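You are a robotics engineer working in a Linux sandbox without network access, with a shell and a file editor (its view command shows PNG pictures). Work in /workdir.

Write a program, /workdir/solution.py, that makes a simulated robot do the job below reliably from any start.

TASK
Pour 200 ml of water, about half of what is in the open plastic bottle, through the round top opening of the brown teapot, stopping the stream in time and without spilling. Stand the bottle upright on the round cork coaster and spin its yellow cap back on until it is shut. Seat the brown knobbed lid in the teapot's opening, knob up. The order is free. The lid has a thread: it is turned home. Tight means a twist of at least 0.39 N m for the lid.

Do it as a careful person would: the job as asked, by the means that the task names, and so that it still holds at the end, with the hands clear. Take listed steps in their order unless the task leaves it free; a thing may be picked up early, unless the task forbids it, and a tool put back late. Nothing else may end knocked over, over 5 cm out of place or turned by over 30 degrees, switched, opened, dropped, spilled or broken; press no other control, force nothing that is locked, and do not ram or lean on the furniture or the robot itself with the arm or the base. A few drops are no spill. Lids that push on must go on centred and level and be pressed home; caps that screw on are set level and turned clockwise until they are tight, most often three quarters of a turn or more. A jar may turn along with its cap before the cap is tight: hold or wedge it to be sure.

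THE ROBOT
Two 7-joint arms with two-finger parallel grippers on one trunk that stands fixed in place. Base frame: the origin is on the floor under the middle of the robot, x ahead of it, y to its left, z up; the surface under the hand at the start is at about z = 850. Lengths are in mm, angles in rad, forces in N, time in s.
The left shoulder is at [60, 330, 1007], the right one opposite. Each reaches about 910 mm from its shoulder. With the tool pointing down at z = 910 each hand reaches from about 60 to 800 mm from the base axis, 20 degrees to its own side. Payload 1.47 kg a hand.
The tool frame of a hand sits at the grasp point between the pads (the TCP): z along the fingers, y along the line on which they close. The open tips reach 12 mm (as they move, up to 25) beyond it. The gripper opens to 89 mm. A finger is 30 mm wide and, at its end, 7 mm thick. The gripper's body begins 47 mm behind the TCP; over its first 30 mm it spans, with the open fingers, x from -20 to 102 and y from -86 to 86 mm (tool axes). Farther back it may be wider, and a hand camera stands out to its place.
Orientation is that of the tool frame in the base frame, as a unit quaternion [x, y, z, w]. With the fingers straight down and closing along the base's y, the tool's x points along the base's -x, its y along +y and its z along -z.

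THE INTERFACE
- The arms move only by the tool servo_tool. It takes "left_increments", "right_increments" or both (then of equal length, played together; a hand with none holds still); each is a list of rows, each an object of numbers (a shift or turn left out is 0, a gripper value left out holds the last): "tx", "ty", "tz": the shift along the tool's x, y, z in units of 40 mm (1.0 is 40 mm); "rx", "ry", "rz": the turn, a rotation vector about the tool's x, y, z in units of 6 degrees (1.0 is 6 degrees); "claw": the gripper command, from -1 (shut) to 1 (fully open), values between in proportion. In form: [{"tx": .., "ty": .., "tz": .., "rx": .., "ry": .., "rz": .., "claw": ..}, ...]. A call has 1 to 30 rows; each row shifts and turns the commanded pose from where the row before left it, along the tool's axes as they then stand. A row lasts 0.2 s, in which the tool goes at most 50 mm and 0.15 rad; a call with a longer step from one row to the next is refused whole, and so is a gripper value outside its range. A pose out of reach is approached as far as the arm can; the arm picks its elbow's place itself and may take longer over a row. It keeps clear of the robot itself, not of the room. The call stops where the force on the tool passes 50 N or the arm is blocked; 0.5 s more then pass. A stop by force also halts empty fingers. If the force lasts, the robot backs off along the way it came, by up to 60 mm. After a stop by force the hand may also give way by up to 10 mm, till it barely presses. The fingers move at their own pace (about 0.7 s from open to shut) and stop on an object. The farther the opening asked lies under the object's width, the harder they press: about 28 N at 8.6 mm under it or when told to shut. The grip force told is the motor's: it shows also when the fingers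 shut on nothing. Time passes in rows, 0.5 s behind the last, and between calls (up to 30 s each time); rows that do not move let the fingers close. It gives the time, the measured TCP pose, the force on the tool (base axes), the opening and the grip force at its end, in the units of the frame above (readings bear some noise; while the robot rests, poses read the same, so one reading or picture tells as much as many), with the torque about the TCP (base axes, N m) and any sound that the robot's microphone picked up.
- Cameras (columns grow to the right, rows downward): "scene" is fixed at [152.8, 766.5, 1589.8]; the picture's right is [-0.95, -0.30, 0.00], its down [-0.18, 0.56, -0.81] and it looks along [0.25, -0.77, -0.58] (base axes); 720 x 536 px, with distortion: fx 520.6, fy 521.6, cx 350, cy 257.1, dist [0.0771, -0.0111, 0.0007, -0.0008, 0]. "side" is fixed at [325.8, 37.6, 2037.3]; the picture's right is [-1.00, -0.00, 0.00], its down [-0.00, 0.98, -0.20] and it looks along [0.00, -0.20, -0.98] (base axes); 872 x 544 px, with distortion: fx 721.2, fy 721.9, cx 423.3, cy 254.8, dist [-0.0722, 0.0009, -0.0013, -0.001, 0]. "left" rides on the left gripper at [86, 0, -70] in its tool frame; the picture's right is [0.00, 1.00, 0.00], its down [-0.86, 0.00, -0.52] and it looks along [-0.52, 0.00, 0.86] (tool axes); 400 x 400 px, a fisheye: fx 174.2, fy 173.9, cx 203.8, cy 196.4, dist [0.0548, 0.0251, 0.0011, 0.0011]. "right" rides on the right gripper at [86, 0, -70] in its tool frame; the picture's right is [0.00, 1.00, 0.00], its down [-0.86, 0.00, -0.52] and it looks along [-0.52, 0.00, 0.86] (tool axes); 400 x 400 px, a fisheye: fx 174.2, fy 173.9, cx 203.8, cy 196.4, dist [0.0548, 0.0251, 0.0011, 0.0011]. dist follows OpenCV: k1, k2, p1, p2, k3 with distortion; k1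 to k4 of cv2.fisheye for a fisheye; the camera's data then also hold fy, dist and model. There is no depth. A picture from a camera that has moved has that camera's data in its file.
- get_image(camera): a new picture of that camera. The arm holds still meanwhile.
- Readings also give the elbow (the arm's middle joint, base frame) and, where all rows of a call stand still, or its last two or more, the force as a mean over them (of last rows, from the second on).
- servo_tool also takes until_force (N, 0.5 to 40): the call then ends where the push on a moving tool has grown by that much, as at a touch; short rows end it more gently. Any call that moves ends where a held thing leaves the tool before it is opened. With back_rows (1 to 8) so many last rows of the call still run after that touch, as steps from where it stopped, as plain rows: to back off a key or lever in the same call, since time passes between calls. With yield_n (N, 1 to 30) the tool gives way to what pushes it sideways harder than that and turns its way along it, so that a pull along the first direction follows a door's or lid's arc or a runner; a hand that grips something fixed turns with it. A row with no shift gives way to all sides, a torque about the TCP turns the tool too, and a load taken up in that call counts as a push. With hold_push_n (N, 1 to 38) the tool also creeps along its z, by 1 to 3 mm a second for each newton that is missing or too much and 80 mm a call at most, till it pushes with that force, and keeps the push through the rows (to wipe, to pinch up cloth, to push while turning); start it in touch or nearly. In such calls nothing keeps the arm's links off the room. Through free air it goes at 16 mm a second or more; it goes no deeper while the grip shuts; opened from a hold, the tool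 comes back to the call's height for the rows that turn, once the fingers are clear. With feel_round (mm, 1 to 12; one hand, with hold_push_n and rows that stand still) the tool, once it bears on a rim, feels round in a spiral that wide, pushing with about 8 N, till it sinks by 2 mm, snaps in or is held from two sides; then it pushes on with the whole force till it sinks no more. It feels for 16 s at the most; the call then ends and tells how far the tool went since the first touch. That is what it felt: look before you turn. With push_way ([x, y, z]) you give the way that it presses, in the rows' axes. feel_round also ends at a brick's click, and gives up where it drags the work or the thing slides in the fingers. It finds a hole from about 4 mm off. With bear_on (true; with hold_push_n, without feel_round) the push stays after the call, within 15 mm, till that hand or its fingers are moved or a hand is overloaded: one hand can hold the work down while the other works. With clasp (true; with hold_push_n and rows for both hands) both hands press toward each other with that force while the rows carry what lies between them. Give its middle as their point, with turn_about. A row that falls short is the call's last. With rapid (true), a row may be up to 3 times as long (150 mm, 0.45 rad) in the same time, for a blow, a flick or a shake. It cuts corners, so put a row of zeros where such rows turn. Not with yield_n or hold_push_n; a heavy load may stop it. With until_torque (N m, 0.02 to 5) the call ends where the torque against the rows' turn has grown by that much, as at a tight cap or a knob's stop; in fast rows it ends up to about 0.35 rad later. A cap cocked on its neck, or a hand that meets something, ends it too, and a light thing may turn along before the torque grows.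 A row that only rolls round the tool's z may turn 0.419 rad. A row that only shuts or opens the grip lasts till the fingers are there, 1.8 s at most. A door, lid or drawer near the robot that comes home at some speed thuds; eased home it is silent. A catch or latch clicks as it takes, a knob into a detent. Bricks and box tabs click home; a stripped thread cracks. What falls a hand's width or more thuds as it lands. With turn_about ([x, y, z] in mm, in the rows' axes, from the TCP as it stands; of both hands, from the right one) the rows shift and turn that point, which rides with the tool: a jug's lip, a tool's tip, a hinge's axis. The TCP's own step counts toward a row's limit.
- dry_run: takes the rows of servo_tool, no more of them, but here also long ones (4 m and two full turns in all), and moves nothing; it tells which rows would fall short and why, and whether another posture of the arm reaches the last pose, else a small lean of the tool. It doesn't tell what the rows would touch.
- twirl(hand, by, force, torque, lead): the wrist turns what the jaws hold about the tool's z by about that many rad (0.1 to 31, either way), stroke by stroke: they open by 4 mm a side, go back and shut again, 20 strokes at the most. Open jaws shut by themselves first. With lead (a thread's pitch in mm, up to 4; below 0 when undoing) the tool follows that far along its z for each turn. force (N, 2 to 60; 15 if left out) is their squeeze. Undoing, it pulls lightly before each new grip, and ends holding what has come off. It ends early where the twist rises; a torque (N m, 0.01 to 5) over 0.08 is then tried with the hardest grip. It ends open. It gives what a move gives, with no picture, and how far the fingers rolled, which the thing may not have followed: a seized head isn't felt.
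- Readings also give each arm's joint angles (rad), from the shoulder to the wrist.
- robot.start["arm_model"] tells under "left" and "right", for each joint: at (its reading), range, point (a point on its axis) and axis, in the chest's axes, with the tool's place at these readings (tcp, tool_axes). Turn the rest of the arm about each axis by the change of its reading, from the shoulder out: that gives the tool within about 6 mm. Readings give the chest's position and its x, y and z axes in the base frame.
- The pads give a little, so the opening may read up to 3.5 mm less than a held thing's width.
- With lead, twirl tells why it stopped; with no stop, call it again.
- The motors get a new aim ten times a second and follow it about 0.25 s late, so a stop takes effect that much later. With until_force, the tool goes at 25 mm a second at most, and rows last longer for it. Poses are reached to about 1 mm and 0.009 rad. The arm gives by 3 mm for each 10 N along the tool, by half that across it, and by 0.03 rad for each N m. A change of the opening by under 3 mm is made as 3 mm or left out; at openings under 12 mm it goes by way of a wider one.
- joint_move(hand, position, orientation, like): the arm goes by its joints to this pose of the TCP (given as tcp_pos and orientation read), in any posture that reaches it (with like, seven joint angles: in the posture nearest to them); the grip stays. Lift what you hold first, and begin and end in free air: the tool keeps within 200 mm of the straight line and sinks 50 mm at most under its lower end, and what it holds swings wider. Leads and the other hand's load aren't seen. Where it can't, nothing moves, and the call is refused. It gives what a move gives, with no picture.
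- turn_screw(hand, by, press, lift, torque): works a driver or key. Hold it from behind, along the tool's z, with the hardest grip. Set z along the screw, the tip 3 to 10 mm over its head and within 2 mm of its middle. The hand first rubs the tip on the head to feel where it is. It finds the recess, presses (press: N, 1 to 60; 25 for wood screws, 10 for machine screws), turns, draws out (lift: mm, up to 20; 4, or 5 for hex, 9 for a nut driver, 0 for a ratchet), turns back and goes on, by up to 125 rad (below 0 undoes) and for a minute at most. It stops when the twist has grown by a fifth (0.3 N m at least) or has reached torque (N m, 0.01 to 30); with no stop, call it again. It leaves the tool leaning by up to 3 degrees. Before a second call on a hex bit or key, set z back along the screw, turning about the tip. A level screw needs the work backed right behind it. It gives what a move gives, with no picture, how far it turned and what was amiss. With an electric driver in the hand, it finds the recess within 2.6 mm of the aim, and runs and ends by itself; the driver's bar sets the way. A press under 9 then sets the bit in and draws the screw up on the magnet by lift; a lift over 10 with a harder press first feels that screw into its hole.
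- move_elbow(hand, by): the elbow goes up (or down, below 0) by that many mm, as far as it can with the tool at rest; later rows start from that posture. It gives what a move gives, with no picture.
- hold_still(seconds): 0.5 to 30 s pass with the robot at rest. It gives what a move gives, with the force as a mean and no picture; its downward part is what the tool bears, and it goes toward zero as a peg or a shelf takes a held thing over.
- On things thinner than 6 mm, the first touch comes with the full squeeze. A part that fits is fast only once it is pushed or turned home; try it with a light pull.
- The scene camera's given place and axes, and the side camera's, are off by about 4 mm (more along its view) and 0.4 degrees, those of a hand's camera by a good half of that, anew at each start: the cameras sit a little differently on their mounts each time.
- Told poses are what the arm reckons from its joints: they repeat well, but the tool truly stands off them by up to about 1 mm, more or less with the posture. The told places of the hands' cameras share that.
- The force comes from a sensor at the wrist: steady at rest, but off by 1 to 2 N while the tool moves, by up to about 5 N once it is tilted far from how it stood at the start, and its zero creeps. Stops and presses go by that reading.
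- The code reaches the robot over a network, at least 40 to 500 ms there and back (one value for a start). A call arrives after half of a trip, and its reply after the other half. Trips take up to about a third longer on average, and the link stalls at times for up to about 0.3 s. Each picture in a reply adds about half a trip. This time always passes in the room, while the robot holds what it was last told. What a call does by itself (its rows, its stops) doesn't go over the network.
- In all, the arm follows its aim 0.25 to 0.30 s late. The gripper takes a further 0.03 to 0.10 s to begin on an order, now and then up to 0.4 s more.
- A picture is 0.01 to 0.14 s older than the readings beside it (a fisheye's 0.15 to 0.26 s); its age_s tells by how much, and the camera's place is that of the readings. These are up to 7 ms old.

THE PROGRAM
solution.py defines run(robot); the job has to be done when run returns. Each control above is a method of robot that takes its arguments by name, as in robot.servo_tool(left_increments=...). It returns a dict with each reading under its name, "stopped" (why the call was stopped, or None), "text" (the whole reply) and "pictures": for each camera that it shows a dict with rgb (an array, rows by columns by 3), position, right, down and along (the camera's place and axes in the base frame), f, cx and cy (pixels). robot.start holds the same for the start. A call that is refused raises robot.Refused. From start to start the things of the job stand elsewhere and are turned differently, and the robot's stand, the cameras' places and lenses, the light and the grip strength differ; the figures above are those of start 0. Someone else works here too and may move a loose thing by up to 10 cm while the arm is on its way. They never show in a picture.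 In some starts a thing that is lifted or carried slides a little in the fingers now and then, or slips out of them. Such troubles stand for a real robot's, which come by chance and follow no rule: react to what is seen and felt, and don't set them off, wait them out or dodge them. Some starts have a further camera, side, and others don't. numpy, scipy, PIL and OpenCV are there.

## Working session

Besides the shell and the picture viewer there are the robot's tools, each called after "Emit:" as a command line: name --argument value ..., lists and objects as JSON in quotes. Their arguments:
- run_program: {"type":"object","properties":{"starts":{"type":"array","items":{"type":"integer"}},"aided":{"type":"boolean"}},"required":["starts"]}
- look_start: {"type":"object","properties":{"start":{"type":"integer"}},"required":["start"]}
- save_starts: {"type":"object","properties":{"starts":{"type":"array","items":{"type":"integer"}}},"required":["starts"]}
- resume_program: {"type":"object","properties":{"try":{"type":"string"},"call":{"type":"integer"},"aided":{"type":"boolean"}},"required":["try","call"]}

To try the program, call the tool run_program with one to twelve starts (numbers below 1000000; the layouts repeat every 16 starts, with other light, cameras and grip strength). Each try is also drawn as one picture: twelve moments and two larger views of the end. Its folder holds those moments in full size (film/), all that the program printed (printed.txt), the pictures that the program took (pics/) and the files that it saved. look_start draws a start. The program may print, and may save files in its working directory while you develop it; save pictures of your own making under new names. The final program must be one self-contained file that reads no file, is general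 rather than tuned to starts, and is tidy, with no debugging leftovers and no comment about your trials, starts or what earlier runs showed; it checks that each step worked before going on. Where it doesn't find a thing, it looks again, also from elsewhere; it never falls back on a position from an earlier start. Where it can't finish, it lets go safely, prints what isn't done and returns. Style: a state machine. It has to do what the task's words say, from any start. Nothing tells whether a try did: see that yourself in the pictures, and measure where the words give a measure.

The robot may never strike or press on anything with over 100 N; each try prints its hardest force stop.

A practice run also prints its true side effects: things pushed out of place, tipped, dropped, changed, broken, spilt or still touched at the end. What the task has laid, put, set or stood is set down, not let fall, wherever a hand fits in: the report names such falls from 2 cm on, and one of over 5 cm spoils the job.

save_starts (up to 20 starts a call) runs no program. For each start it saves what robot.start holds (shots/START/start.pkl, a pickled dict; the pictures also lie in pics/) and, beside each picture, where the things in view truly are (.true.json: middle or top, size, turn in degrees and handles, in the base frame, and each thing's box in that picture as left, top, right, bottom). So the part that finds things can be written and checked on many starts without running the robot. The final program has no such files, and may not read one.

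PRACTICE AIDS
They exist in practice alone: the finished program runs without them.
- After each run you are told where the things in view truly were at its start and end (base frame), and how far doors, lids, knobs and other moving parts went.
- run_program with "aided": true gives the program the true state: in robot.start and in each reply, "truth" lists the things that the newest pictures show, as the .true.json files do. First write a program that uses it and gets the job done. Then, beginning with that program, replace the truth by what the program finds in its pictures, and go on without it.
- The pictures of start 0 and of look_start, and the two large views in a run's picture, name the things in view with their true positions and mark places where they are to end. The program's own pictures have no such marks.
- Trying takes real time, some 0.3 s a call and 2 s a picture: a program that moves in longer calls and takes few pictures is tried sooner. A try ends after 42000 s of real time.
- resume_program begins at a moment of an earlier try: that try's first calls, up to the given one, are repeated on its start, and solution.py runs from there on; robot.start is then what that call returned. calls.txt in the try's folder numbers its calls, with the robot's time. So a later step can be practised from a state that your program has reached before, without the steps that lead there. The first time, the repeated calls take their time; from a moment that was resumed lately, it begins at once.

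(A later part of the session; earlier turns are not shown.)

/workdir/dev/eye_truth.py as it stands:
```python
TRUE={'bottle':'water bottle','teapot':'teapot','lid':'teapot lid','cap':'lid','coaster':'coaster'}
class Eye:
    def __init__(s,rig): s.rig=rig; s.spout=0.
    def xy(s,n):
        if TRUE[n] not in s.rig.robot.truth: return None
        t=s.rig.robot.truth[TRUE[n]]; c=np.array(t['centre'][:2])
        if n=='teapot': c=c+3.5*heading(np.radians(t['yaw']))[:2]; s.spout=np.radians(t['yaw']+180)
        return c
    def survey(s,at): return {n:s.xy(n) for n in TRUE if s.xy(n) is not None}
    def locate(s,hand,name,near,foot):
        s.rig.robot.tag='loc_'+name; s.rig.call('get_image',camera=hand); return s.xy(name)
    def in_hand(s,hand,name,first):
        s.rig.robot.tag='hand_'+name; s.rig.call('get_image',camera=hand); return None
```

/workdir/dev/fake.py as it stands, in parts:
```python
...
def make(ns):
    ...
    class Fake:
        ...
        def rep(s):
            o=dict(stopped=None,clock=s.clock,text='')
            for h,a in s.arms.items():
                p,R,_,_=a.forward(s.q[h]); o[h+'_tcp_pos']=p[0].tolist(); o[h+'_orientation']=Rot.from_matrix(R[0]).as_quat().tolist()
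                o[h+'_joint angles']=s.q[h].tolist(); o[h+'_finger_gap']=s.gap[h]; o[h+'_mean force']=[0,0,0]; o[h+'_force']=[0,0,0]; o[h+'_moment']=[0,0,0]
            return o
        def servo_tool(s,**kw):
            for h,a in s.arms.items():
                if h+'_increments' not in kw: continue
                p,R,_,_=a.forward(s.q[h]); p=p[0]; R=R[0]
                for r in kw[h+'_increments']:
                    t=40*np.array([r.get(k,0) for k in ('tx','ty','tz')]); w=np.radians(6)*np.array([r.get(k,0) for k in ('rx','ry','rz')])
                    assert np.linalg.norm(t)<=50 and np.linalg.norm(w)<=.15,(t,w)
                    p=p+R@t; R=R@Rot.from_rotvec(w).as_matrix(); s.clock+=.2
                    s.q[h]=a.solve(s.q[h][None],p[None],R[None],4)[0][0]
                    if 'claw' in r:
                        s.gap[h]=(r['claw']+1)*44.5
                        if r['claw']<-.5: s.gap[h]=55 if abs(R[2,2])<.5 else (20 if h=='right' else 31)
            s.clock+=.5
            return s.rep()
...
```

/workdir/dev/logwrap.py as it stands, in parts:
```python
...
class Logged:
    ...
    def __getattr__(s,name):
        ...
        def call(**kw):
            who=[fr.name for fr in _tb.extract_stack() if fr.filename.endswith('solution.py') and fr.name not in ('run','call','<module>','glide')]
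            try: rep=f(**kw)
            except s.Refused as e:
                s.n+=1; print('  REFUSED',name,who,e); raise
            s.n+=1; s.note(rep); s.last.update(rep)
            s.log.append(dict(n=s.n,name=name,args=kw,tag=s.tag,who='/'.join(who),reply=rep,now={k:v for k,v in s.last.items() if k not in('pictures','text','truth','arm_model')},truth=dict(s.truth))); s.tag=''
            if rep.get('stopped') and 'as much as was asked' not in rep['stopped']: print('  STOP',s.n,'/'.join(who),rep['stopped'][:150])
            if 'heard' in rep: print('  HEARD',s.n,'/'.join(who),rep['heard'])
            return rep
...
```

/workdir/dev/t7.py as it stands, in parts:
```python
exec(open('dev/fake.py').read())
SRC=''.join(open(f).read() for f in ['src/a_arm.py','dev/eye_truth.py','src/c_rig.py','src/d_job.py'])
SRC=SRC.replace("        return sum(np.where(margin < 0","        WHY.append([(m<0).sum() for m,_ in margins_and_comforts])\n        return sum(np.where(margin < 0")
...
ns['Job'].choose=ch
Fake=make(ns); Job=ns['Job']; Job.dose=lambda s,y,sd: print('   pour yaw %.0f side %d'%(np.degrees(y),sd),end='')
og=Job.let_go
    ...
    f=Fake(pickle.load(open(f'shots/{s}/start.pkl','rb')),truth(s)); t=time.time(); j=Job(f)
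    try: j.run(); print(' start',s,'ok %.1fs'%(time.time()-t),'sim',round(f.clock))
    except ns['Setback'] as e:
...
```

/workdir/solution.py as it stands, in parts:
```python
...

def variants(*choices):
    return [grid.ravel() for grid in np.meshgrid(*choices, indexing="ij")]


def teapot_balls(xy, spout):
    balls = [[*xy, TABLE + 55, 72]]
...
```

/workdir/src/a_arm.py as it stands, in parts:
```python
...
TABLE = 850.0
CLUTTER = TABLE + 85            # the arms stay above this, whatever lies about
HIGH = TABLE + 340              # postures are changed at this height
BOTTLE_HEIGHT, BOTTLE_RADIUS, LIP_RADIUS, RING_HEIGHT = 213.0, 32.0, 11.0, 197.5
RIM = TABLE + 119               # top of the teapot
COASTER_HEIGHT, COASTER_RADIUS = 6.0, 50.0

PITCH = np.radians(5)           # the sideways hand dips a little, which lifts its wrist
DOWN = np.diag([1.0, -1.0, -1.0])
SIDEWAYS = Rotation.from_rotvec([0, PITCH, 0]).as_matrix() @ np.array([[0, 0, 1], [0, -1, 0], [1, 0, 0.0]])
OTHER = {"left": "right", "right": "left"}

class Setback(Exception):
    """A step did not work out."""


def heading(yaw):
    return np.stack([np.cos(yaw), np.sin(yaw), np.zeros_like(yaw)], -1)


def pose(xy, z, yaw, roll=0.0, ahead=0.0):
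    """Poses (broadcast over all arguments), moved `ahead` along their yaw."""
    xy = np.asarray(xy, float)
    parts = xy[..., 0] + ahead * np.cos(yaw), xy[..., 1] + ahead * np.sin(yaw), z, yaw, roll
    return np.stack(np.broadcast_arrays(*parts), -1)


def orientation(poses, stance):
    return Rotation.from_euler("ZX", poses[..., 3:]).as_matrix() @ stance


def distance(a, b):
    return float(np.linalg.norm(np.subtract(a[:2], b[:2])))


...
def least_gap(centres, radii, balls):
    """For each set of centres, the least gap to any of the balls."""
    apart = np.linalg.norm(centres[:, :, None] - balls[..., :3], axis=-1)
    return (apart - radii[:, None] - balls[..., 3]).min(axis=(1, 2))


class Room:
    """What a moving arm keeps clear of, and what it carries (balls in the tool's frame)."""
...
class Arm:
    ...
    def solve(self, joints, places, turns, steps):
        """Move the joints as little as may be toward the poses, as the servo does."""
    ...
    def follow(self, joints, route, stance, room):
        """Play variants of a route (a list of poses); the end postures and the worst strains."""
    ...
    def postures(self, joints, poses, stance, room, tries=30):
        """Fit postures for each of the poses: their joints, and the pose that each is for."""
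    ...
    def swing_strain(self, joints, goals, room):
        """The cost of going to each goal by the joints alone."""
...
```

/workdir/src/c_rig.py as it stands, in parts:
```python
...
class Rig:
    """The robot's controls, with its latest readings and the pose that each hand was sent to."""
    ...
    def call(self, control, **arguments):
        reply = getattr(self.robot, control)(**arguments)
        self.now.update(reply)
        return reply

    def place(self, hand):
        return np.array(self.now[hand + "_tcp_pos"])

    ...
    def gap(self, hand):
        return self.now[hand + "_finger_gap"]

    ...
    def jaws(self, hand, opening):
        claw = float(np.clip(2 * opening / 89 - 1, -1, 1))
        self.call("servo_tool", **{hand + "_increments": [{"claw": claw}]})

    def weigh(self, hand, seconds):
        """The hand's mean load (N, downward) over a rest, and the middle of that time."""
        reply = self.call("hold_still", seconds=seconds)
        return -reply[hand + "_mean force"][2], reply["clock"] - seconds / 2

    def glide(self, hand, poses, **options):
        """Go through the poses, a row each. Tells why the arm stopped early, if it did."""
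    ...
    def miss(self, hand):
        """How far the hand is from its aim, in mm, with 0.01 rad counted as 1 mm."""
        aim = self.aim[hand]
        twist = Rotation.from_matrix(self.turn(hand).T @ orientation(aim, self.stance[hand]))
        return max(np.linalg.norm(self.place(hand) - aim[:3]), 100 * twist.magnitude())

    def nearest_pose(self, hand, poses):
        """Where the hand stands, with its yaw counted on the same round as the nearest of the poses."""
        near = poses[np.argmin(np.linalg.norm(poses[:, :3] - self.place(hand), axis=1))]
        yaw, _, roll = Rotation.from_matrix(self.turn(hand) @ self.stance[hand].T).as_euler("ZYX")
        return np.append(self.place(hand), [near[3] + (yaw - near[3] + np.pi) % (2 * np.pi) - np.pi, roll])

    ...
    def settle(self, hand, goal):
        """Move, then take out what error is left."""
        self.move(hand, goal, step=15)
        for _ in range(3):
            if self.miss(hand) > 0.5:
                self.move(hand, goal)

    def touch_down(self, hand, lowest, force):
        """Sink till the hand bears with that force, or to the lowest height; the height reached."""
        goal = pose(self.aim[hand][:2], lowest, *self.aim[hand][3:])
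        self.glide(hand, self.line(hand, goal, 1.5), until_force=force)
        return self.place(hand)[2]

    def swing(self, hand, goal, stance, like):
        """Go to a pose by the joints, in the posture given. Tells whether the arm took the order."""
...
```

```bash
cd /workdir && cp src/d_job.py dev/d_job_v1.py && python3 - <<'E'
s=open('src/a_arm.py').read()
s=s.replace("PITCH = np.radians(5) ","PITCH = np.radians(8) ")
s=s.replace('''class Setback(Exception):
    """A step did not work out."""
''','''class Setback(Exception):
    """A step did not work out."""


class Moved(Setback):
    """A thing is no longer where the way to it was planned for."""

    def __init__(self, name):
        super().__init__("the %s is not where it was" % name)
''')
s=s.replace('''def distance(a, b):''','''def variants(*choices):
    return [grid.ravel() for grid in np.meshgrid(*choices, indexing="ij")]


def distance(a, b):''')
open('src/a_arm.py','w').write(s)
s=open('src/c_rig.py').read()
s=s.replace("""        for _ in range(3):
            if self.miss(hand) > 0.5:""","""        for _ in range(3):
            if self.miss(hand) > 0.7:""")
open('src/c_rig.py','w').write(s)
E
cat > src/c_gauge.py <<'E'
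# ------------------------------------------------------------------------------------ dose

NEWTONS_PER_ML = 0.00981
# What a bottle of this shape has let out, in ml, once it has rested at a tilt, in degrees.
TILTS = np.array([60, 66, 70, 74, 76, 78, 80, 84, 88, 92, 96, 102.0])
DRAINED = np.array([0, 25, 52, 92, 120, 156, 196, 286, 376, 460, 525, 580.0])
DRAIN_TIME = 3.6                # s, the lag with which the water follows the tilt


class Gauge:
    """Reckons what has been poured from the bottle's tilt and from the load on the wrist.

    The fill is unknown, so every fill is played through, and each counts by how well it
    explains the weighings. The sensor's zero creeps, hangs on the tilt and shifts with each move.
    """

    def __init__(self, clock, tilt):
        self.lacking, self.gain = variants(np.arange(20, 450, 2.0), [0.94, 0.97, 1, 1.03, 1.06])
        self.doubt = ((self.gain - 1) / 0.02) ** 2
        self.belief = np.full(len(self.gain), 1 / len(self.gain))
        self.out = np.zeros(len(self.gain))
        self.clock, self.tilt, self.moves = clock, tilt, 0
        self.weighings, self.zeros = [], []

    def due(self, tilt):
        return self.gain * (np.interp(tilt, TILTS, DRAINED) - self.lacking)

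    def run_to(self, clock):
        share = 1 - np.exp(-max(clock - self.clock, 0) / DRAIN_TIME)
        self.out = self.out + share * np.maximum(self.due(self.tilt) - self.out, 0)
        self.clock = max(clock, self.clock)

    def note_tilt(self, clock, tilt):
        self.run_to(clock)
        self.tilt, self.moves = tilt, self.moves + 1

    def note_load(self, load, clock):
        self.run_to(clock)
        self.weighings.append([clock, self.tilt, self.moves])
        self.zeros.append(load / NEWTONS_PER_ML + self.out)
        time, tilt, move = (np.array(self.weighings) - self.weighings[0]).T
        spread = (np.eye(len(time)) + 1.6 ** 2 * np.minimum.outer(time, time) + np.outer(tilt, tilt)
                  + 11 ** 2 * np.equal.outer(move, move) + 1e6)
        zeros = np.array(self.zeros) - self.zeros[0]
        misfit = np.sum(zeros * np.linalg.solve(spread, zeros), axis=0) + self.doubt
        self.belief = np.exp((misfit.min() - misfit) / 2)
        self.belief /= self.belief.sum()

    def poured(self, seconds_on=0.0):
        """What is out now, or will be after so many more seconds at this tilt."""
        flowing = np.maximum(self.due(self.tilt) - self.out, 0)
        return float(self.belief @ (self.out + (1 - np.exp(-seconds_on / DRAIN_TIME)) * flowing))

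    def tilt_for(self, amount):
        return float(np.interp(self.belief @ (self.lacking + amount / self.gain), DRAINED, TILTS))


E
cat > src/d_job.py <<'E'
# ------------------------------------------------------------------------------------- job

DOSE = 200.0                    # ml
TWIST = 0.5                     # N m, safely over the 0.39 that counts as tight
THREAD_PITCH = 3.0

GRIP_HEIGHT, GRIP_DEPTH = 105.0, 5.0    # the bottle's foot under, and its axis beyond, the grasp point
STAND_OFF = 75.0                # the open fingers are clear of the bottle this far back
CARRY = RIM + GRIP_HEIGHT + 35  # the held bottle clears the teapot
LOOK_TILT, DRY_TILT, LAST_TILT = 55.0, 64.0, 98.0       # degrees
LID_GRIP, CAP_GRIP = 50.0, 27.5         # height of the grasp point over the thing's underside
LID_SINK, CAP_SINK = 10.0, 8.0          # how far each reaches down past its rim when home
SQUEEZE = {"bottle": 52.5, "lid": 0, "cap": 0}          # openings asked for; a harder grip cracks the bottle
WIDTHS = {"bottle": (53.5, 66), "lid": (14, 25), "cap": (26, 36)}
YAWS = np.radians(np.arange(-180, 180, 15.0))
ATTEMPTS = 4

BOTTLE_BALLS = np.array([[30, 34], [65, 34], [100, 34], [135, 32], [170, 22], [200, 18.0]])  # height, radius
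PINCHED_BALLS = {"lid": [[0, 0, 22, 43.0]], "cap": [[0, 0, 20, 17.0]]}


def teapot_balls(xy, spout):
    balls = [[*xy, TABLE + 55, 72]]
    balls += [[*(xy + 28 * way[:2]), RIM - 19, 22] for way in heading(np.arange(6) * np.pi / 3)]
    for out, height, radius in ((-90, 65, 38), (85, 60, 24), (105, 85, 18), (120, 105, 16)):
        balls.append([*(xy + out * heading(spout)[:2]), TABLE + height, radius])
    return np.array(balls)


class Job:
    """The state machine. Each state does one step, checks it and names the next state."""

    def __init__(self, robot):
        self.rig = Rig(robot)
        self.eye = Eye(self.rig)
        self.at = {}
        self.spout = 0.0
        self.held = {hand: None for hand in OTHER}
        self.taken_from = {}
        self.first_seen_in_hand = {}
        self.slide = {hand: np.zeros(3) for hand in OTHER}
        self.poured = 0.0
        self.done = dict.fromkeys(("pour", "stand", "lid", "cap"), False)
        self.setbacks = dict.fromkeys(self.done, 0)
        self.goal = "pour"

    # --- planning

    def bottle_foot(self):
        on_coaster = "coaster" in self.at and distance(self.at["bottle"], self.at["coaster"]) < COASTER_RADIUS
        return TABLE + COASTER_HEIGHT * on_coaster

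    def room(self, hand, floor=CLUTTER - 15, ignoring=None, bottle_in_hand=False):
        """The surroundings of one arm as they stand now."""
        things = [[0, 0, 0, 1.0]]
        load = PINCHED_BALLS.get(self.held[hand])
        if "teapot" in self.at and ignoring != "teapot":
            things.extend(teapot_balls(self.at["teapot"], self.spout))
        if bottle_in_hand or self.held[hand] == "bottle":
            centres = [[GRIP_DEPTH, 0, height - GRIP_HEIGHT] for height in BOTTLE_BALLS[:, 0]] @ SIDEWAYS
            load = np.column_stack([centres + self.slide[hand], BOTTLE_BALLS[:, 1]])
        elif "bottle" in self.at and ignoring != "bottle":
            things.extend([*self.at["bottle"], TABLE + height + 3, radius] for height, radius in BOTTLE_BALLS)
        return Room(np.array(things), self.rig.balls(OTHER[hand]), floor, load)

    def swing_to(self, hand, stance, route, room, liking=0.0, sequel=None):
        """Of a route's variants choose the easiest, and bring the empty hand to its first pose."""
        self.rise(hand)
        arm, joints = self.rig.arms[hand], self.rig.joints(hand)
        route = np.stack(np.broadcast_arrays(*route))
        starts, which = arm.postures(joints, route[0], stance, room)
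        if len(starts):
            ends, cost = arm.follow(starts, route[:, which], stance, room)
            cost += arm.swing_strain(joints, starts, self.room(hand))
            cost += np.broadcast_to(liking, route.shape[1])[which]
            best = np.argsort(cost)
            best = best[np.isfinite(cost[best])]
            if sequel and len(best):
                best = best[np.sort(np.concatenate([np.flatnonzero(which[best] == k)[:3] for k in set(which)]))][:48]
                total = cost[best] + np.minimum(sequel(ends[best], route[-1, which[best]]), 50)
                best = best[np.argsort(total)]
            for k in best[:8]:
                if self.rig.swing(hand, route[0, which[k]], stance, starts[k]):
                    return route[:, which[k]]
        raise Setback("the %s arm has no clear way there" % hand)

    def choose(self, hand, route, room, liking=0.0, sequel=None):
        """Of a route's variants, the easiest one to follow from where the hand is, and its number."""
        route = np.stack(np.broadcast_arrays(*route))
        joints = np.tile(self.rig.joints(hand), (route.shape[1], 1))
        ends, cost = self.rig.arms[hand].follow(joints, [self.rig.aim[hand], *route], self.rig.stance[hand], room)
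        cost += liking + 0.04 * np.abs(route[0, :, 3] - self.rig.aim[hand][3])
        best = np.argsort(cost)[:24]
        best = best[np.isfinite(cost[best])]
        if not len(best):
            raise Setback("the %s arm has no clear way there" % hand)
        if sequel:
            best = best[np.argsort(cost[best] + np.minimum(sequel(ends[best], route[-1, best]), 50))]
        return route[:, best[0]], best[0]

    def pour_pose(self, way, degrees):
        """The hand's pose that keeps the tilted bottle's lip just over the teapot's opening.

        The way is the hand's yaw, the side that it rolls to, and a lift that clears the spout.
        """
        yaw, side, lift = way
        tilt, toward = np.radians(degrees), (side * heading(yaw - np.pi / 2).T[:2]).T
        ahead, _, rise = SIDEWAYS @ self.slide["right"] + [GRIP_DEPTH, 0, BOTTLE_HEIGHT - GRIP_HEIGHT]
        lip_out = rise * np.sin(tilt) + LIP_RADIUS * np.cos(tilt)
        lip_up = rise * np.cos(tilt) - LIP_RADIUS * np.sin(tilt)
        clear = np.interp(degrees, [55, 64, 72, 85, 100], [100, 68, 48, 30, 24])
        clear = clear + lift * np.interp(degrees, [64, 85, 92], [1, 0.5, 0])
        return pose(self.at["teapot"] - (lip_out + 12) * toward, RIM + clear - lip_up, yaw, side * tilt, -ahead)

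    def pour_route(self, way):
        """Carry the bottle near the teapot, lean it to look past it, pour, and stand it up again."""
        leaning = self.pour_pose(way, LOOK_TILT)
        xy, yaw, roll = leaning[..., :2], leaning[..., 3], leaning[..., 4]
        tilts = [self.pour_pose(way, degrees) for degrees in (DRY_TILT, 72, 85, LAST_TILT - 3)]
        return [pose(xy, CARRY, yaw, 0, -80), pose(xy, CARRY, yaw, roll, -80), pose(xy, CARRY - 30, yaw, roll),
                *tilts, tilts[0], pose(xy, CARRY, yaw, roll), pose(xy, CARRY, yaw)]

    @staticmethod
    def stand_route(xy, foot, yaw):
        """Carry the bottle to a place, lower it and draw back."""
        return [pose(xy, CARRY, yaw, 0, -GRIP_DEPTH), pose(xy, foot + GRIP_HEIGHT, yaw, 0, -GRIP_DEPTH),
                pose(xy, foot + GRIP_HEIGHT, yaw, 0, -STAND_OFF), pose(xy, CARRY, yaw, 0, -STAND_OFF)]

    def cost_of_standing(self, joints, poses):
        k, turn = variants(np.arange(len(joints)), np.radians(np.arange(-150, 151, 30)))
        route = self.stand_route(self.at.get("coaster", self.at["bottle"]), TABLE, poses[k, 3] + turn)
        room = self.room("right", bottle_in_hand=True)
        _, cost = self.rig.arms["right"].follow(joints[k], [poses[k], *route[:2]], SIDEWAYS, room)
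        return (cost + 0.04 * np.abs(turn)).reshape(len(joints), -1).min(1)

    def cost_of_pouring(self, joints, poses):
        k, turn, side, lift = variants(np.arange(len(joints)), np.radians(np.arange(-140, 141, 20)), [-1, 1], [0, 36])
        route = self.pour_route((poses[k, 3] + turn, side, lift))
        room = self.room("right", floor=TABLE + 42, bottle_in_hand=True)
        ends, cost = self.rig.arms["right"].follow(joints[k], [poses[k], *route], SIDEWAYS, room)
        cost = (cost + 0.04 * np.abs(turn) + lift / 40).reshape(len(joints), -1)
        best = np.arange(len(joints)) * cost.shape[1] + cost.argmin(1)
        return cost.min(1) + np.minimum(self.cost_of_standing(ends[best], route[-1][best]), 20)

    def cost_of_crowding(self, joints, poses):
        """How near the steadying arm comes to the space that the left arm needs for the cap."""
        top = np.array([*self.at["bottle"], TABLE + 470])
        shoulder = self.rig.arms["left"].point[1] + [0, 0, 200]
        needed = np.array([[*(top + share * (shoulder - top)), 120] for share in (0, 0.3, 0.6, 1)])
        centres, radii = self.rig.arms["right"].balls(joints)
        return 2 * np.maximum(0, 1 - least_gap(centres[:, :13], radii[:13], needed) / 100) ** 2

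    # --- small acts

    def rise(self, hand):
        """Up and clear of the things, drawing in toward the shoulder where the reach demands it."""
        aim, arm = self.rig.aim[hand], self.rig.arms[hand]
        if aim[2] > HIGH - 65:
            return
        height, share = variants([HIGH, HIGH - 60], [0, 0.1, 0.2, 0.3, -0.2])
        xy = aim[:2] + share[:, None] * (arm.point[1, :2] - aim[:2])
        try:
            route, _ = self.choose(hand, [pose(xy, height, *aim[3:])], self.room(hand, floor=TABLE - 30),
                                   (HIGH - height) / 100 + 2 * np.abs(share))
        except Setback:
            route = [pose(aim[:2], HIGH - 60, *aim[3:])]
        self.rig.move(hand, *route)

    def park(self, hand):
        """Out to the hand's own side, its camera looking in over the work."""
        side = 1 if hand == "left" else -1
        x, y, yaw = variants([260, 330, 400], [520, 570], side * np.radians([60, 90, 120]))
        spots = np.column_stack([x, side * y])
        self.rise(hand)
        if self.held[hand]:
            k, turn = variants(np.arange(len(spots)), YAWS)
            route, _ = self.choose(hand, [pose(spots[k], TABLE + 440, self.rig.aim[hand][3] + turn)], self.room(hand))
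            self.rig.move(hand, *route)
        elif side * self.rig.aim[hand][1] < 510 or self.rig.stance[hand] is SIDEWAYS or self.eye.facing_away(hand):
            self.swing_to(hand, DOWN, [pose(spots, TABLE + 440, yaw)], self.room(hand), (570 - y) / 300)

    def see(self, hand, name, foot=TABLE):
        """Take a new picture of a thing and note where it is; how far that is from before."""
        spot = self.eye.locate(hand, name, self.at[name], foot)
        if spot is None:
            raise Setback("the %s is not to be seen where it was" % name)
        moved, self.at[name] = distance(spot, self.at[name]), spot
        return moved

    def centre_on(self, hand, name, looks, foot=TABLE):
        """Find a thing's middle from two opposite sides, so that the camera's own error cancels.

        The looks are poses planned for the place where the thing was thought to be.
        """
        planned = self.at[name]
        spots = []
        for look in looks:
            self.rig.move(hand, look)
            self.see(hand, name, foot)
            if distance(self.at[name], planned) > 25:
                raise Moved(name)
            spots.append(self.at[name])
        if distance(*spots) > 14:
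            raise Moved(name)
        self.at[name] = np.mean(spots, axis=0)

    def grip(self, hand, name):
        self.rig.jaws(hand, SQUEEZE[name])
        self.held[hand] = name
        self.taken_from[hand] = self.rig.aim[hand]
        self.first_seen_in_hand.pop(hand, None)
        self.check_grip(hand)

    def check_grip(self, hand):
        """Make sure that the thing is still held; note how far it has slid, and by how much more."""
        name = self.held[hand]
        narrowest, widest = WIDTHS[name]
        if not narrowest < self.rig.gap(hand) < widest:
            raise Setback("the %s is not in the fingers as it should be" % name)
        seen = self.eye.in_hand(hand, name, self.first_seen_in_hand.get(hand))
        if seen is None:
            return 0.0
        slide = seen - self.first_seen_in_hand.setdefault(hand, seen)
        more = float(np.linalg.norm(slide - self.slide[hand]))
        if more > 1.5:
            self.slide[hand] = slide
        return more

    def let_go(self, hand):
        aim = self.rig.aim[hand]
        sideways = self.rig.stance[hand] is SIDEWAYS
        self.rig.jaws(hand, 89 if sideways else 55)
        self.held[hand], self.slide[hand] = None, np.zeros(3)
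        if sideways:
            self.rig.move(hand, pose(aim[:2], aim[2], aim[3], 0, GRIP_DEPTH - STAND_OFF), step=15)
        else:
            self.rig.move(hand, pose(aim[:2], aim[2] + 30, aim[3]), step=10)

    def grasp_bottle(self, sequel=None):
        """Close the right hand round the standing bottle, from the side."""
        rig, foot = self.rig, self.bottle_foot()
        height = foot + GRIP_HEIGHT
        rig.jaws("right", 89)
        xy = self.at["bottle"]
        route = [pose(xy, HIGH - 20, YAWS, 0, -STAND_OFF - 35), pose(xy, height + 100, YAWS, 0, -STAND_OFF - 20),
                 pose(xy, height, YAWS, 0, -STAND_OFF), pose(xy, height, YAWS, 0, -GRIP_DEPTH),
                 pose(xy, CARRY, YAWS, 0, -GRIP_DEPTH)]
        route = self.swing_to("right", SIDEWAYS, route, self.room("right", ignoring="bottle"), sequel=sequel)
        yaw = route[0, 3]
        for waypoint in route[1:3]:
            self.see("right", "bottle", foot)
            if distance(self.at["bottle"], xy) > 20:
                raise Moved("bottle")
            rig.move("right", waypoint + [*(self.at["bottle"] - xy), 0, 0, 0], step=20)
        for back in (45, GRIP_DEPTH, GRIP_DEPTH):
            if self.see("right", "bottle", foot) > 9:
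                rig.move("right", route[2] + [*(rig.aim["right"][:2] - route[2, :2]) @ np.outer(*[heading(yaw + np.pi / 2)[:2]] * 2), 0, 0, 0], step=15)
                raise Moved("bottle")
            rig.move("right", pose(self.at["bottle"], height, yaw, 0, -back), step=15)
        self.grip("right", "bottle")

    def pinch(self, hand, name, grip_height):
        """Pick a small round thing off the table, from above."""
        rig, xy = self.rig, self.at[name]
        rig.jaws(hand, 60)
        yaw, half_turn, look = variants(YAWS[::2], [-np.pi, np.pi], [TABLE + 120, TABLE + 250])
        last = yaw + half_turn
        route = [pose(xy, HIGH, yaw), pose(xy, look, yaw), pose(xy, look, last),
                 pose(xy, TABLE + grip_height, last), pose(xy, HIGH, last)]
        route = self.swing_to(hand, DOWN, route, self.room(hand, floor=TABLE - 30), (look - TABLE) / 150)
        if self.see(hand, name) > 20:
            raise Moved(name)
        self.at[name] = xy
        self.centre_on(hand, name, route[1:3])
        xy, yaw = self.at[name], route[-1, 3]
        rig.move(hand, pose(xy, TABLE + grip_height + 30, yaw))
        if self.see(hand, name) > 9:
            raise Moved(name)
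        self.at[name] = xy
        rig.settle(hand, pose(xy, TABLE + grip_height, yaw))
        self.grip(hand, name)
        rig.move(hand, pose(xy, TABLE + grip_height + 15, yaw), step=8)
        self.check_grip(hand)

    def hold_over(self, hand, target, foot, home, look_height, aside):
        """Carry the held thing over its target, find the target's middle and line up on it."""
        rig, xy = self.rig, self.at[target]
        self.rise(hand)
        turn, half_turn, above = variants(np.radians(np.arange(-300, 301, 20)), [-np.pi, np.pi], [40, 0])
        yaw = rig.aim[hand][3] + turn
        last = yaw + half_turn
        looks = [pose(xy, look_height + above, yaw, 0, -aside), pose(xy, look_height, yaw, 0, -aside),
                 pose(xy, look_height, last, 0, -aside)]
        route, _ = self.choose(hand, [*looks, pose(xy, home + 25, last), pose(xy, home, last)],
                               self.room(hand, ignoring=target), (40 - above) / 100)
        rig.move(hand, route[0])
        self.check_grip(hand)
        self.centre_on(hand, target, route[1:3], foot)
        self.check_grip(hand)
        yaw = route[-1, 3]
        offset = orientation(route[-1], DOWN) @ self.slide[hand]
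        rig.move(hand, pose(self.at[target] - offset[:2], home + 30 - offset[2], yaw))
        return self.at[target] - offset[:2], home - offset[2], yaw

    def bottle_tilt(self):
        """The held bottle's tilt, in degrees."""
        return float(np.degrees(np.arccos((self.rig.turn("right") @ SIDEWAYS[2])[2])))

    def tip(self, way, gauge, *tilts):
        stopped = self.rig.glide("right", [self.pour_pose(way, degrees) for degrees in tilts])
        gauge.note_tilt(self.rig.now["clock"] - 0.15 - 0.2 * len(tilts), self.bottle_tilt())
        if stopped:
            raise Setback(stopped)

    def weigh_at_rest(self, way, gauge):
        """Several weighings with a nudge between them, which evens out the sensor's shifts."""
        for nudge in (1, 0) * 4:
            self.tip(way, gauge, DRY_TILT - nudge)
            gauge.note_load(*self.rig.weigh("right", 0.5))

    def stream(self, way, gauge, amount):
        """Tilt step by step, weighing in between, till the amount is out; then cut the stream."""
        tilt = max(DRY_TILT + 8, gauge.tilt_for(gauge.poured()) if gauge.poured() > 20 else 0)
        self.tip(way, gauge, *np.linspace(DRY_TILT, tilt, 8)[1:])
        began = stepped = gauge.clock
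        try:
            while gauge.poured(1.3) < amount:
                if gauge.clock - began > 150:
                    raise Setback("the water does not come")
                step = min(gauge.tilt_for(amount + 9) - gauge.tilt, 3, LAST_TILT - tilt)
                if step > 0.3 and gauge.clock - stepped > 5:
                    self.check_grip("right")
                    if self.eye.has_left("right", "teapot", self.at["teapot"]):
                        raise Moved("teapot")
                    tilt = gauge.tilt + step
                    self.tip(way, gauge, tilt)
                    stepped = gauge.clock
                gauge.note_load(*self.rig.weigh("right", 0.5))
        finally:
            self.tip(way, gauge, *np.linspace(tilt, DRY_TILT, 7)[1:])

    def dose(self, way):
        """Pour what is still missing, and weigh the bottle before and after."""
        gauge, before = Gauge(self.rig.now["clock"], DRY_TILT), self.poured
        try:
            self.weigh_at_rest(way, gauge)
            for _ in range(3):
                if before + gauge.poured() < DOSE - 7:
                    self.stream(way, gauge, DOSE - before)
                    self.weigh_at_rest(way, gauge)
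        finally:
            self.poured = before + gauge.poured()

    # --- states

    def survey(self):
        for name, xy in self.eye.survey(self.at).items():
            self.at[name] = xy
        for hand in OTHER:
            if len(self.at) < 5:
                self.park(hand)
                self.eye.picture(hand), self.eye.picture(OTHER[hand])
                self.at.update(self.eye.survey(self.at))
        self.spout = self.eye.spout
        return self.next_step()

    def next_step(self):
        for self.goal, state in (("pour", "take_bottle"), ("stand", "take_bottle"), ("lid", "take_lid"), ("cap", "take_cap")):
            if not self.done[self.goal] and self.setbacks[self.goal] < ATTEMPTS:
                return state
        return "finish"

    def take_bottle(self):
        self.park("left")
        self.grasp_bottle(self.cost_of_pouring if self.goal == "pour" else self.cost_of_standing)
        aim = self.rig.aim["right"]
        self.rig.move("right", pose(aim[:2], aim[2] + 12, aim[3]), step=5)
        self.check_grip("right")
        self.rig.move("right", pose(aim[:2], CARRY, aim[3]), step=20)
        self.check_grip("right")
        return "pour" if self.goal == "pour" else "stand_bottle"

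    def pour(self):
        rig = self.rig
        turn, side, lift = variants(np.radians(np.arange(-170, 171, 10)), [-1, 1], [0, 36])
        ways = np.array([rig.aim["right"][3] + turn, side, lift])
        route, k = self.choose("right", self.pour_route(ways), self.room("right", floor=TABLE + 42), lift / 40,
                               self.cost_of_standing)
        way = ways[:, k]
        rig.move("right", *route[:2], step=22)
        self.check_grip("right")
        if self.see("right", "teapot") > 20:
            rig.move("right", route[0], step=22)
            raise Moved("teapot")
        try:
            rig.move("right", *self.pour_route(way)[2:4], step=15)
            self.check_grip("right")
            if self.see("right", "teapot") > 15:
                raise Moved("teapot")
            self.dose(way)
        finally:
            aim = rig.aim["right"]
            rig.move("right", pose(aim[:2], CARRY, *route[1, 3:]), pose(aim[:2], CARRY, aim[3]), step=22)
        self.done["pour"] = True
        self.goal = "stand"
        return "stand_bottle"

    def stand_bottle(self):
        rig, foot = self.rig, TABLE + COASTER_HEIGHT
        self.check_grip("right")
        self.see("left", "coaster")
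        xy = self.at["coaster"]
        yaws = rig.aim["right"][3] + np.radians(np.arange(-170, 171, 10))
        route, _ = self.choose("right", self.stand_route(xy, foot, yaws), self.room("right"))
        rig.move("right", route[0], step=25)
        self.check_grip("right")
        if self.see("left", "coaster") > 15:
            raise Moved("coaster")
        ahead, _, rise = SIDEWAYS @ self.slide["right"]
        home = foot + GRIP_HEIGHT - rise
        rig.move("right", pose(xy, home + 25, route[0, 3], 0, -GRIP_DEPTH - ahead), step=20)
        self.check_grip("right")
        rig.touch_down("right", home - 12, 4)
        self.let_go("right")
        self.at["bottle"] = xy
        self.see("right", "bottle", foot)
        self.see("right", "coaster")
        self.done["stand"] = True
        return self.next_step()

    def take_lid(self):
        self.pinch("right", "lid", LID_GRIP)
        return "seat_lid"

    def seat_lid(self):
        rig = self.rig
        xy, home, yaw = self.hold_over("right", "teapot", TABLE, RIM - LID_SINK + LID_GRIP, RIM + 90, 55)
        rig.settle("right", pose(xy, home + LID_SINK + 5, yaw))
        self.check_grip("right")
        rig.touch_down("right", home - 6, 4)
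        self.let_go("right")
        self.eye.picture("right")
        self.done["lid"] = True
        return self.next_step()

    def take_cap(self):
        self.park("right")
        self.pinch("left", "cap", CAP_GRIP)
        self.park("left")
        return "steady_bottle"

    def steady_bottle(self):
        self.grasp_bottle(self.cost_of_crowding)
        return "screw_cap"

    def screw_cap(self):
        rig, foot = self.rig, self.bottle_foot()
        mouth = foot + BOTTLE_HEIGHT
        xy, home, yaw = self.hold_over("left", "bottle", foot, mouth - CAP_SINK + CAP_GRIP, mouth + 80, 15)
        rig.settle("left", pose(xy, home + CAP_SINK + 4, yaw))
        self.check_grip("left")
        rig.touch_down("left", home - 2, 4)
        self.eye.picture("right")
        rig.call("twirl", hand="left", by=20, force=20, torque=TWIST, lead=THREAD_PITCH)
        rig.aim["left"] = rig.nearest_pose("left", rig.aim["left"][None])
        self.let_go("left")
        self.eye.picture("left"), self.eye.picture("right")
        self.park("left")
        self.let_go("right")
        self.eye.picture("right")
        self.rise("right")
        self.eye.picture("left"), self.eye.picture("right")
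        self.done["cap"] = True
        return self.next_step()

    def run(self):
        state, moves = "survey", 0
        while state != "finish":
            try:
                state = getattr(self, state)()
            except Moved as news:
                print("%s: %s" % (state, news))
                moves += 1
                if moves > 6:
                    raise
            except Setback as news:
                print("%s: %s" % (state, news))
                for camera in ("left", "right", "scene"):
                    self.eye.picture(camera)
                return


def run(robot):
    Job(robot).run()
E
cat >> dev/eye_truth.py <<'E'
    def picture(s,cam): s.rig.robot.tag='pic'; s.rig.call('get_image',camera=cam)
    def facing_away(s,hand): return (1 if hand=='left' else -1)*s.rig.turn(hand)[1,0]<.7
    def has_left(s,hand,name,xy): return distance(s.xy(name),xy)>12
E
python3 - <<'E'
s=open('/workdir/dev/eye_truth.py').read()
s=s.replace("s.rig.robot.tag='hand_'+name; s.rig.call('get_image',camera=hand); return None",
"""s.rig.robot.tag='hand_'+name; rep=s.rig.call('get_image',camera=hand)
        t=[t for t in rep.get('truth') or [] if t['name']==TRUE[name]]
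        return (np.array(t[0]['centre'])-s.rig.place(hand))@s.rig.turn(hand) if t else None""")
open('/workdir/dev/eye_truth.py','w').write(s)
s=open('/workdir/dev/t7.py').read()
s=s.replace("'src/c_rig.py',","'src/c_rig.py','src/c_gauge.py',").replace("lambda s,y,sd: print('   pour yaw %.0f side %d'%(np.degrees(y),sd),end='')","lambda s,w: print('   pour yaw %.0f side %d lift %d'%(np.degrees(w[0]),w[1],w[2]),end='')")
s=s.replace("j.run(); print(","j.run(); print(all(j.done.values()),")
open('/workdir/dev/t7.py','w').write(s)
s=open('/workdir/dev/fake.py').read()
s=s.replace("if r['claw']<-.5: s.gap[h]=55 if abs(R[2,2])<.5 else (20 if h=='right' else 31)","if s.gap[h]<54: s.gap[h]=57 if abs(R[2,2])<.5 else (20 if h=='right' else 31)")
open('/workdir/dev/fake.py','w').write(s)
E
(python3 dev/t7.py 0 1 2 3 4 5 6 7 > v/a.txt 2>&1 & python3 dev/t7.py 8 9 10 11 12 13 14 15 > v/b.txt 2>&1; wait; cat v/a.txt v/b.txt)
```

```text
   pour yaw 25 side 1 lift 0True  start 0 ok 5.4s sim 149
   pour yaw 125 side 1 lift 0True  start 1 ok 5.5s sim 151
   pour yaw 135 side 1 lift 0True  start 2 ok 5.0s sim 152
   pour yaw 90 side 1 lift 0True  start 3 ok 5.9s sim 151
   pour yaw 70 side 1 lift 0True  start 4 ok 5.3s sim 148
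   pour yaw 95 side 1 lift 0True  start 5 ok 5.6s sim 153
   pour yaw -15 side -1 lift 0True  start 6 ok 5.9s sim 153
   pour yaw 75 side 1 lift 0True  start 7 ok 5.1s sim 149
   pour yaw 95 side 1 lift 0True  start 8 ok 6.3s sim 151
   pour yaw 90 side 1 lift 0True  start 9 ok 4.9s sim 148
   pour yaw 120 side 1 lift 0True  start 10 ok 5.5s sim 152
   pour yaw 90 side 1 lift 0True  start 11 ok 5.2s sim 148
   pour yaw -10 side -1 lift 0True  start 12 ok 5.7s sim 150
   pour yaw 30 side 1 lift 0True  start 13 ok 5.6s sim 148
   pour yaw 95 side 1 lift 0True  start 14 ok 5.6s sim 151
   pour yaw 30 side 1 lift 0True  start 15 ok 5.8s sim 149
```

```bash
cd /workdir && cat > dev/x4.py <<'E'
_cg=Job.check_grip
def cg(s,h):
    m=_cg(s,h)
    if m>2.5: print('  slide',s.rig.robot.n,s.held[h],s.slide[h].round(1),s.rig.gap(h))
    return m
Job.check_grip=cg
def MAIN(r):
    j=Job(r); j.run(); print('poured %.0f'%j.poured,[k for k,v in j.done.items() if not v],[(e['reply'].get('fingers rolled'),e['reply']['left_tcp_pos'][2]) for e in r.log if e['name']=='twirl'])
E
sed -i "s/ and 'as much as was asked' not in rep\['stopped'\]/ and 'as much as was asked' not in rep['stopped'] and 'torque asked for' not in rep['stopped']/" dev/logwrap.py
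cat src/a_arm.py dev/eye_truth.py src/c_rig.py src/c_gauge.py src/d_job.py dev/logwrap.py dev/x4.py > solution.py
```

```text
(no output)
```

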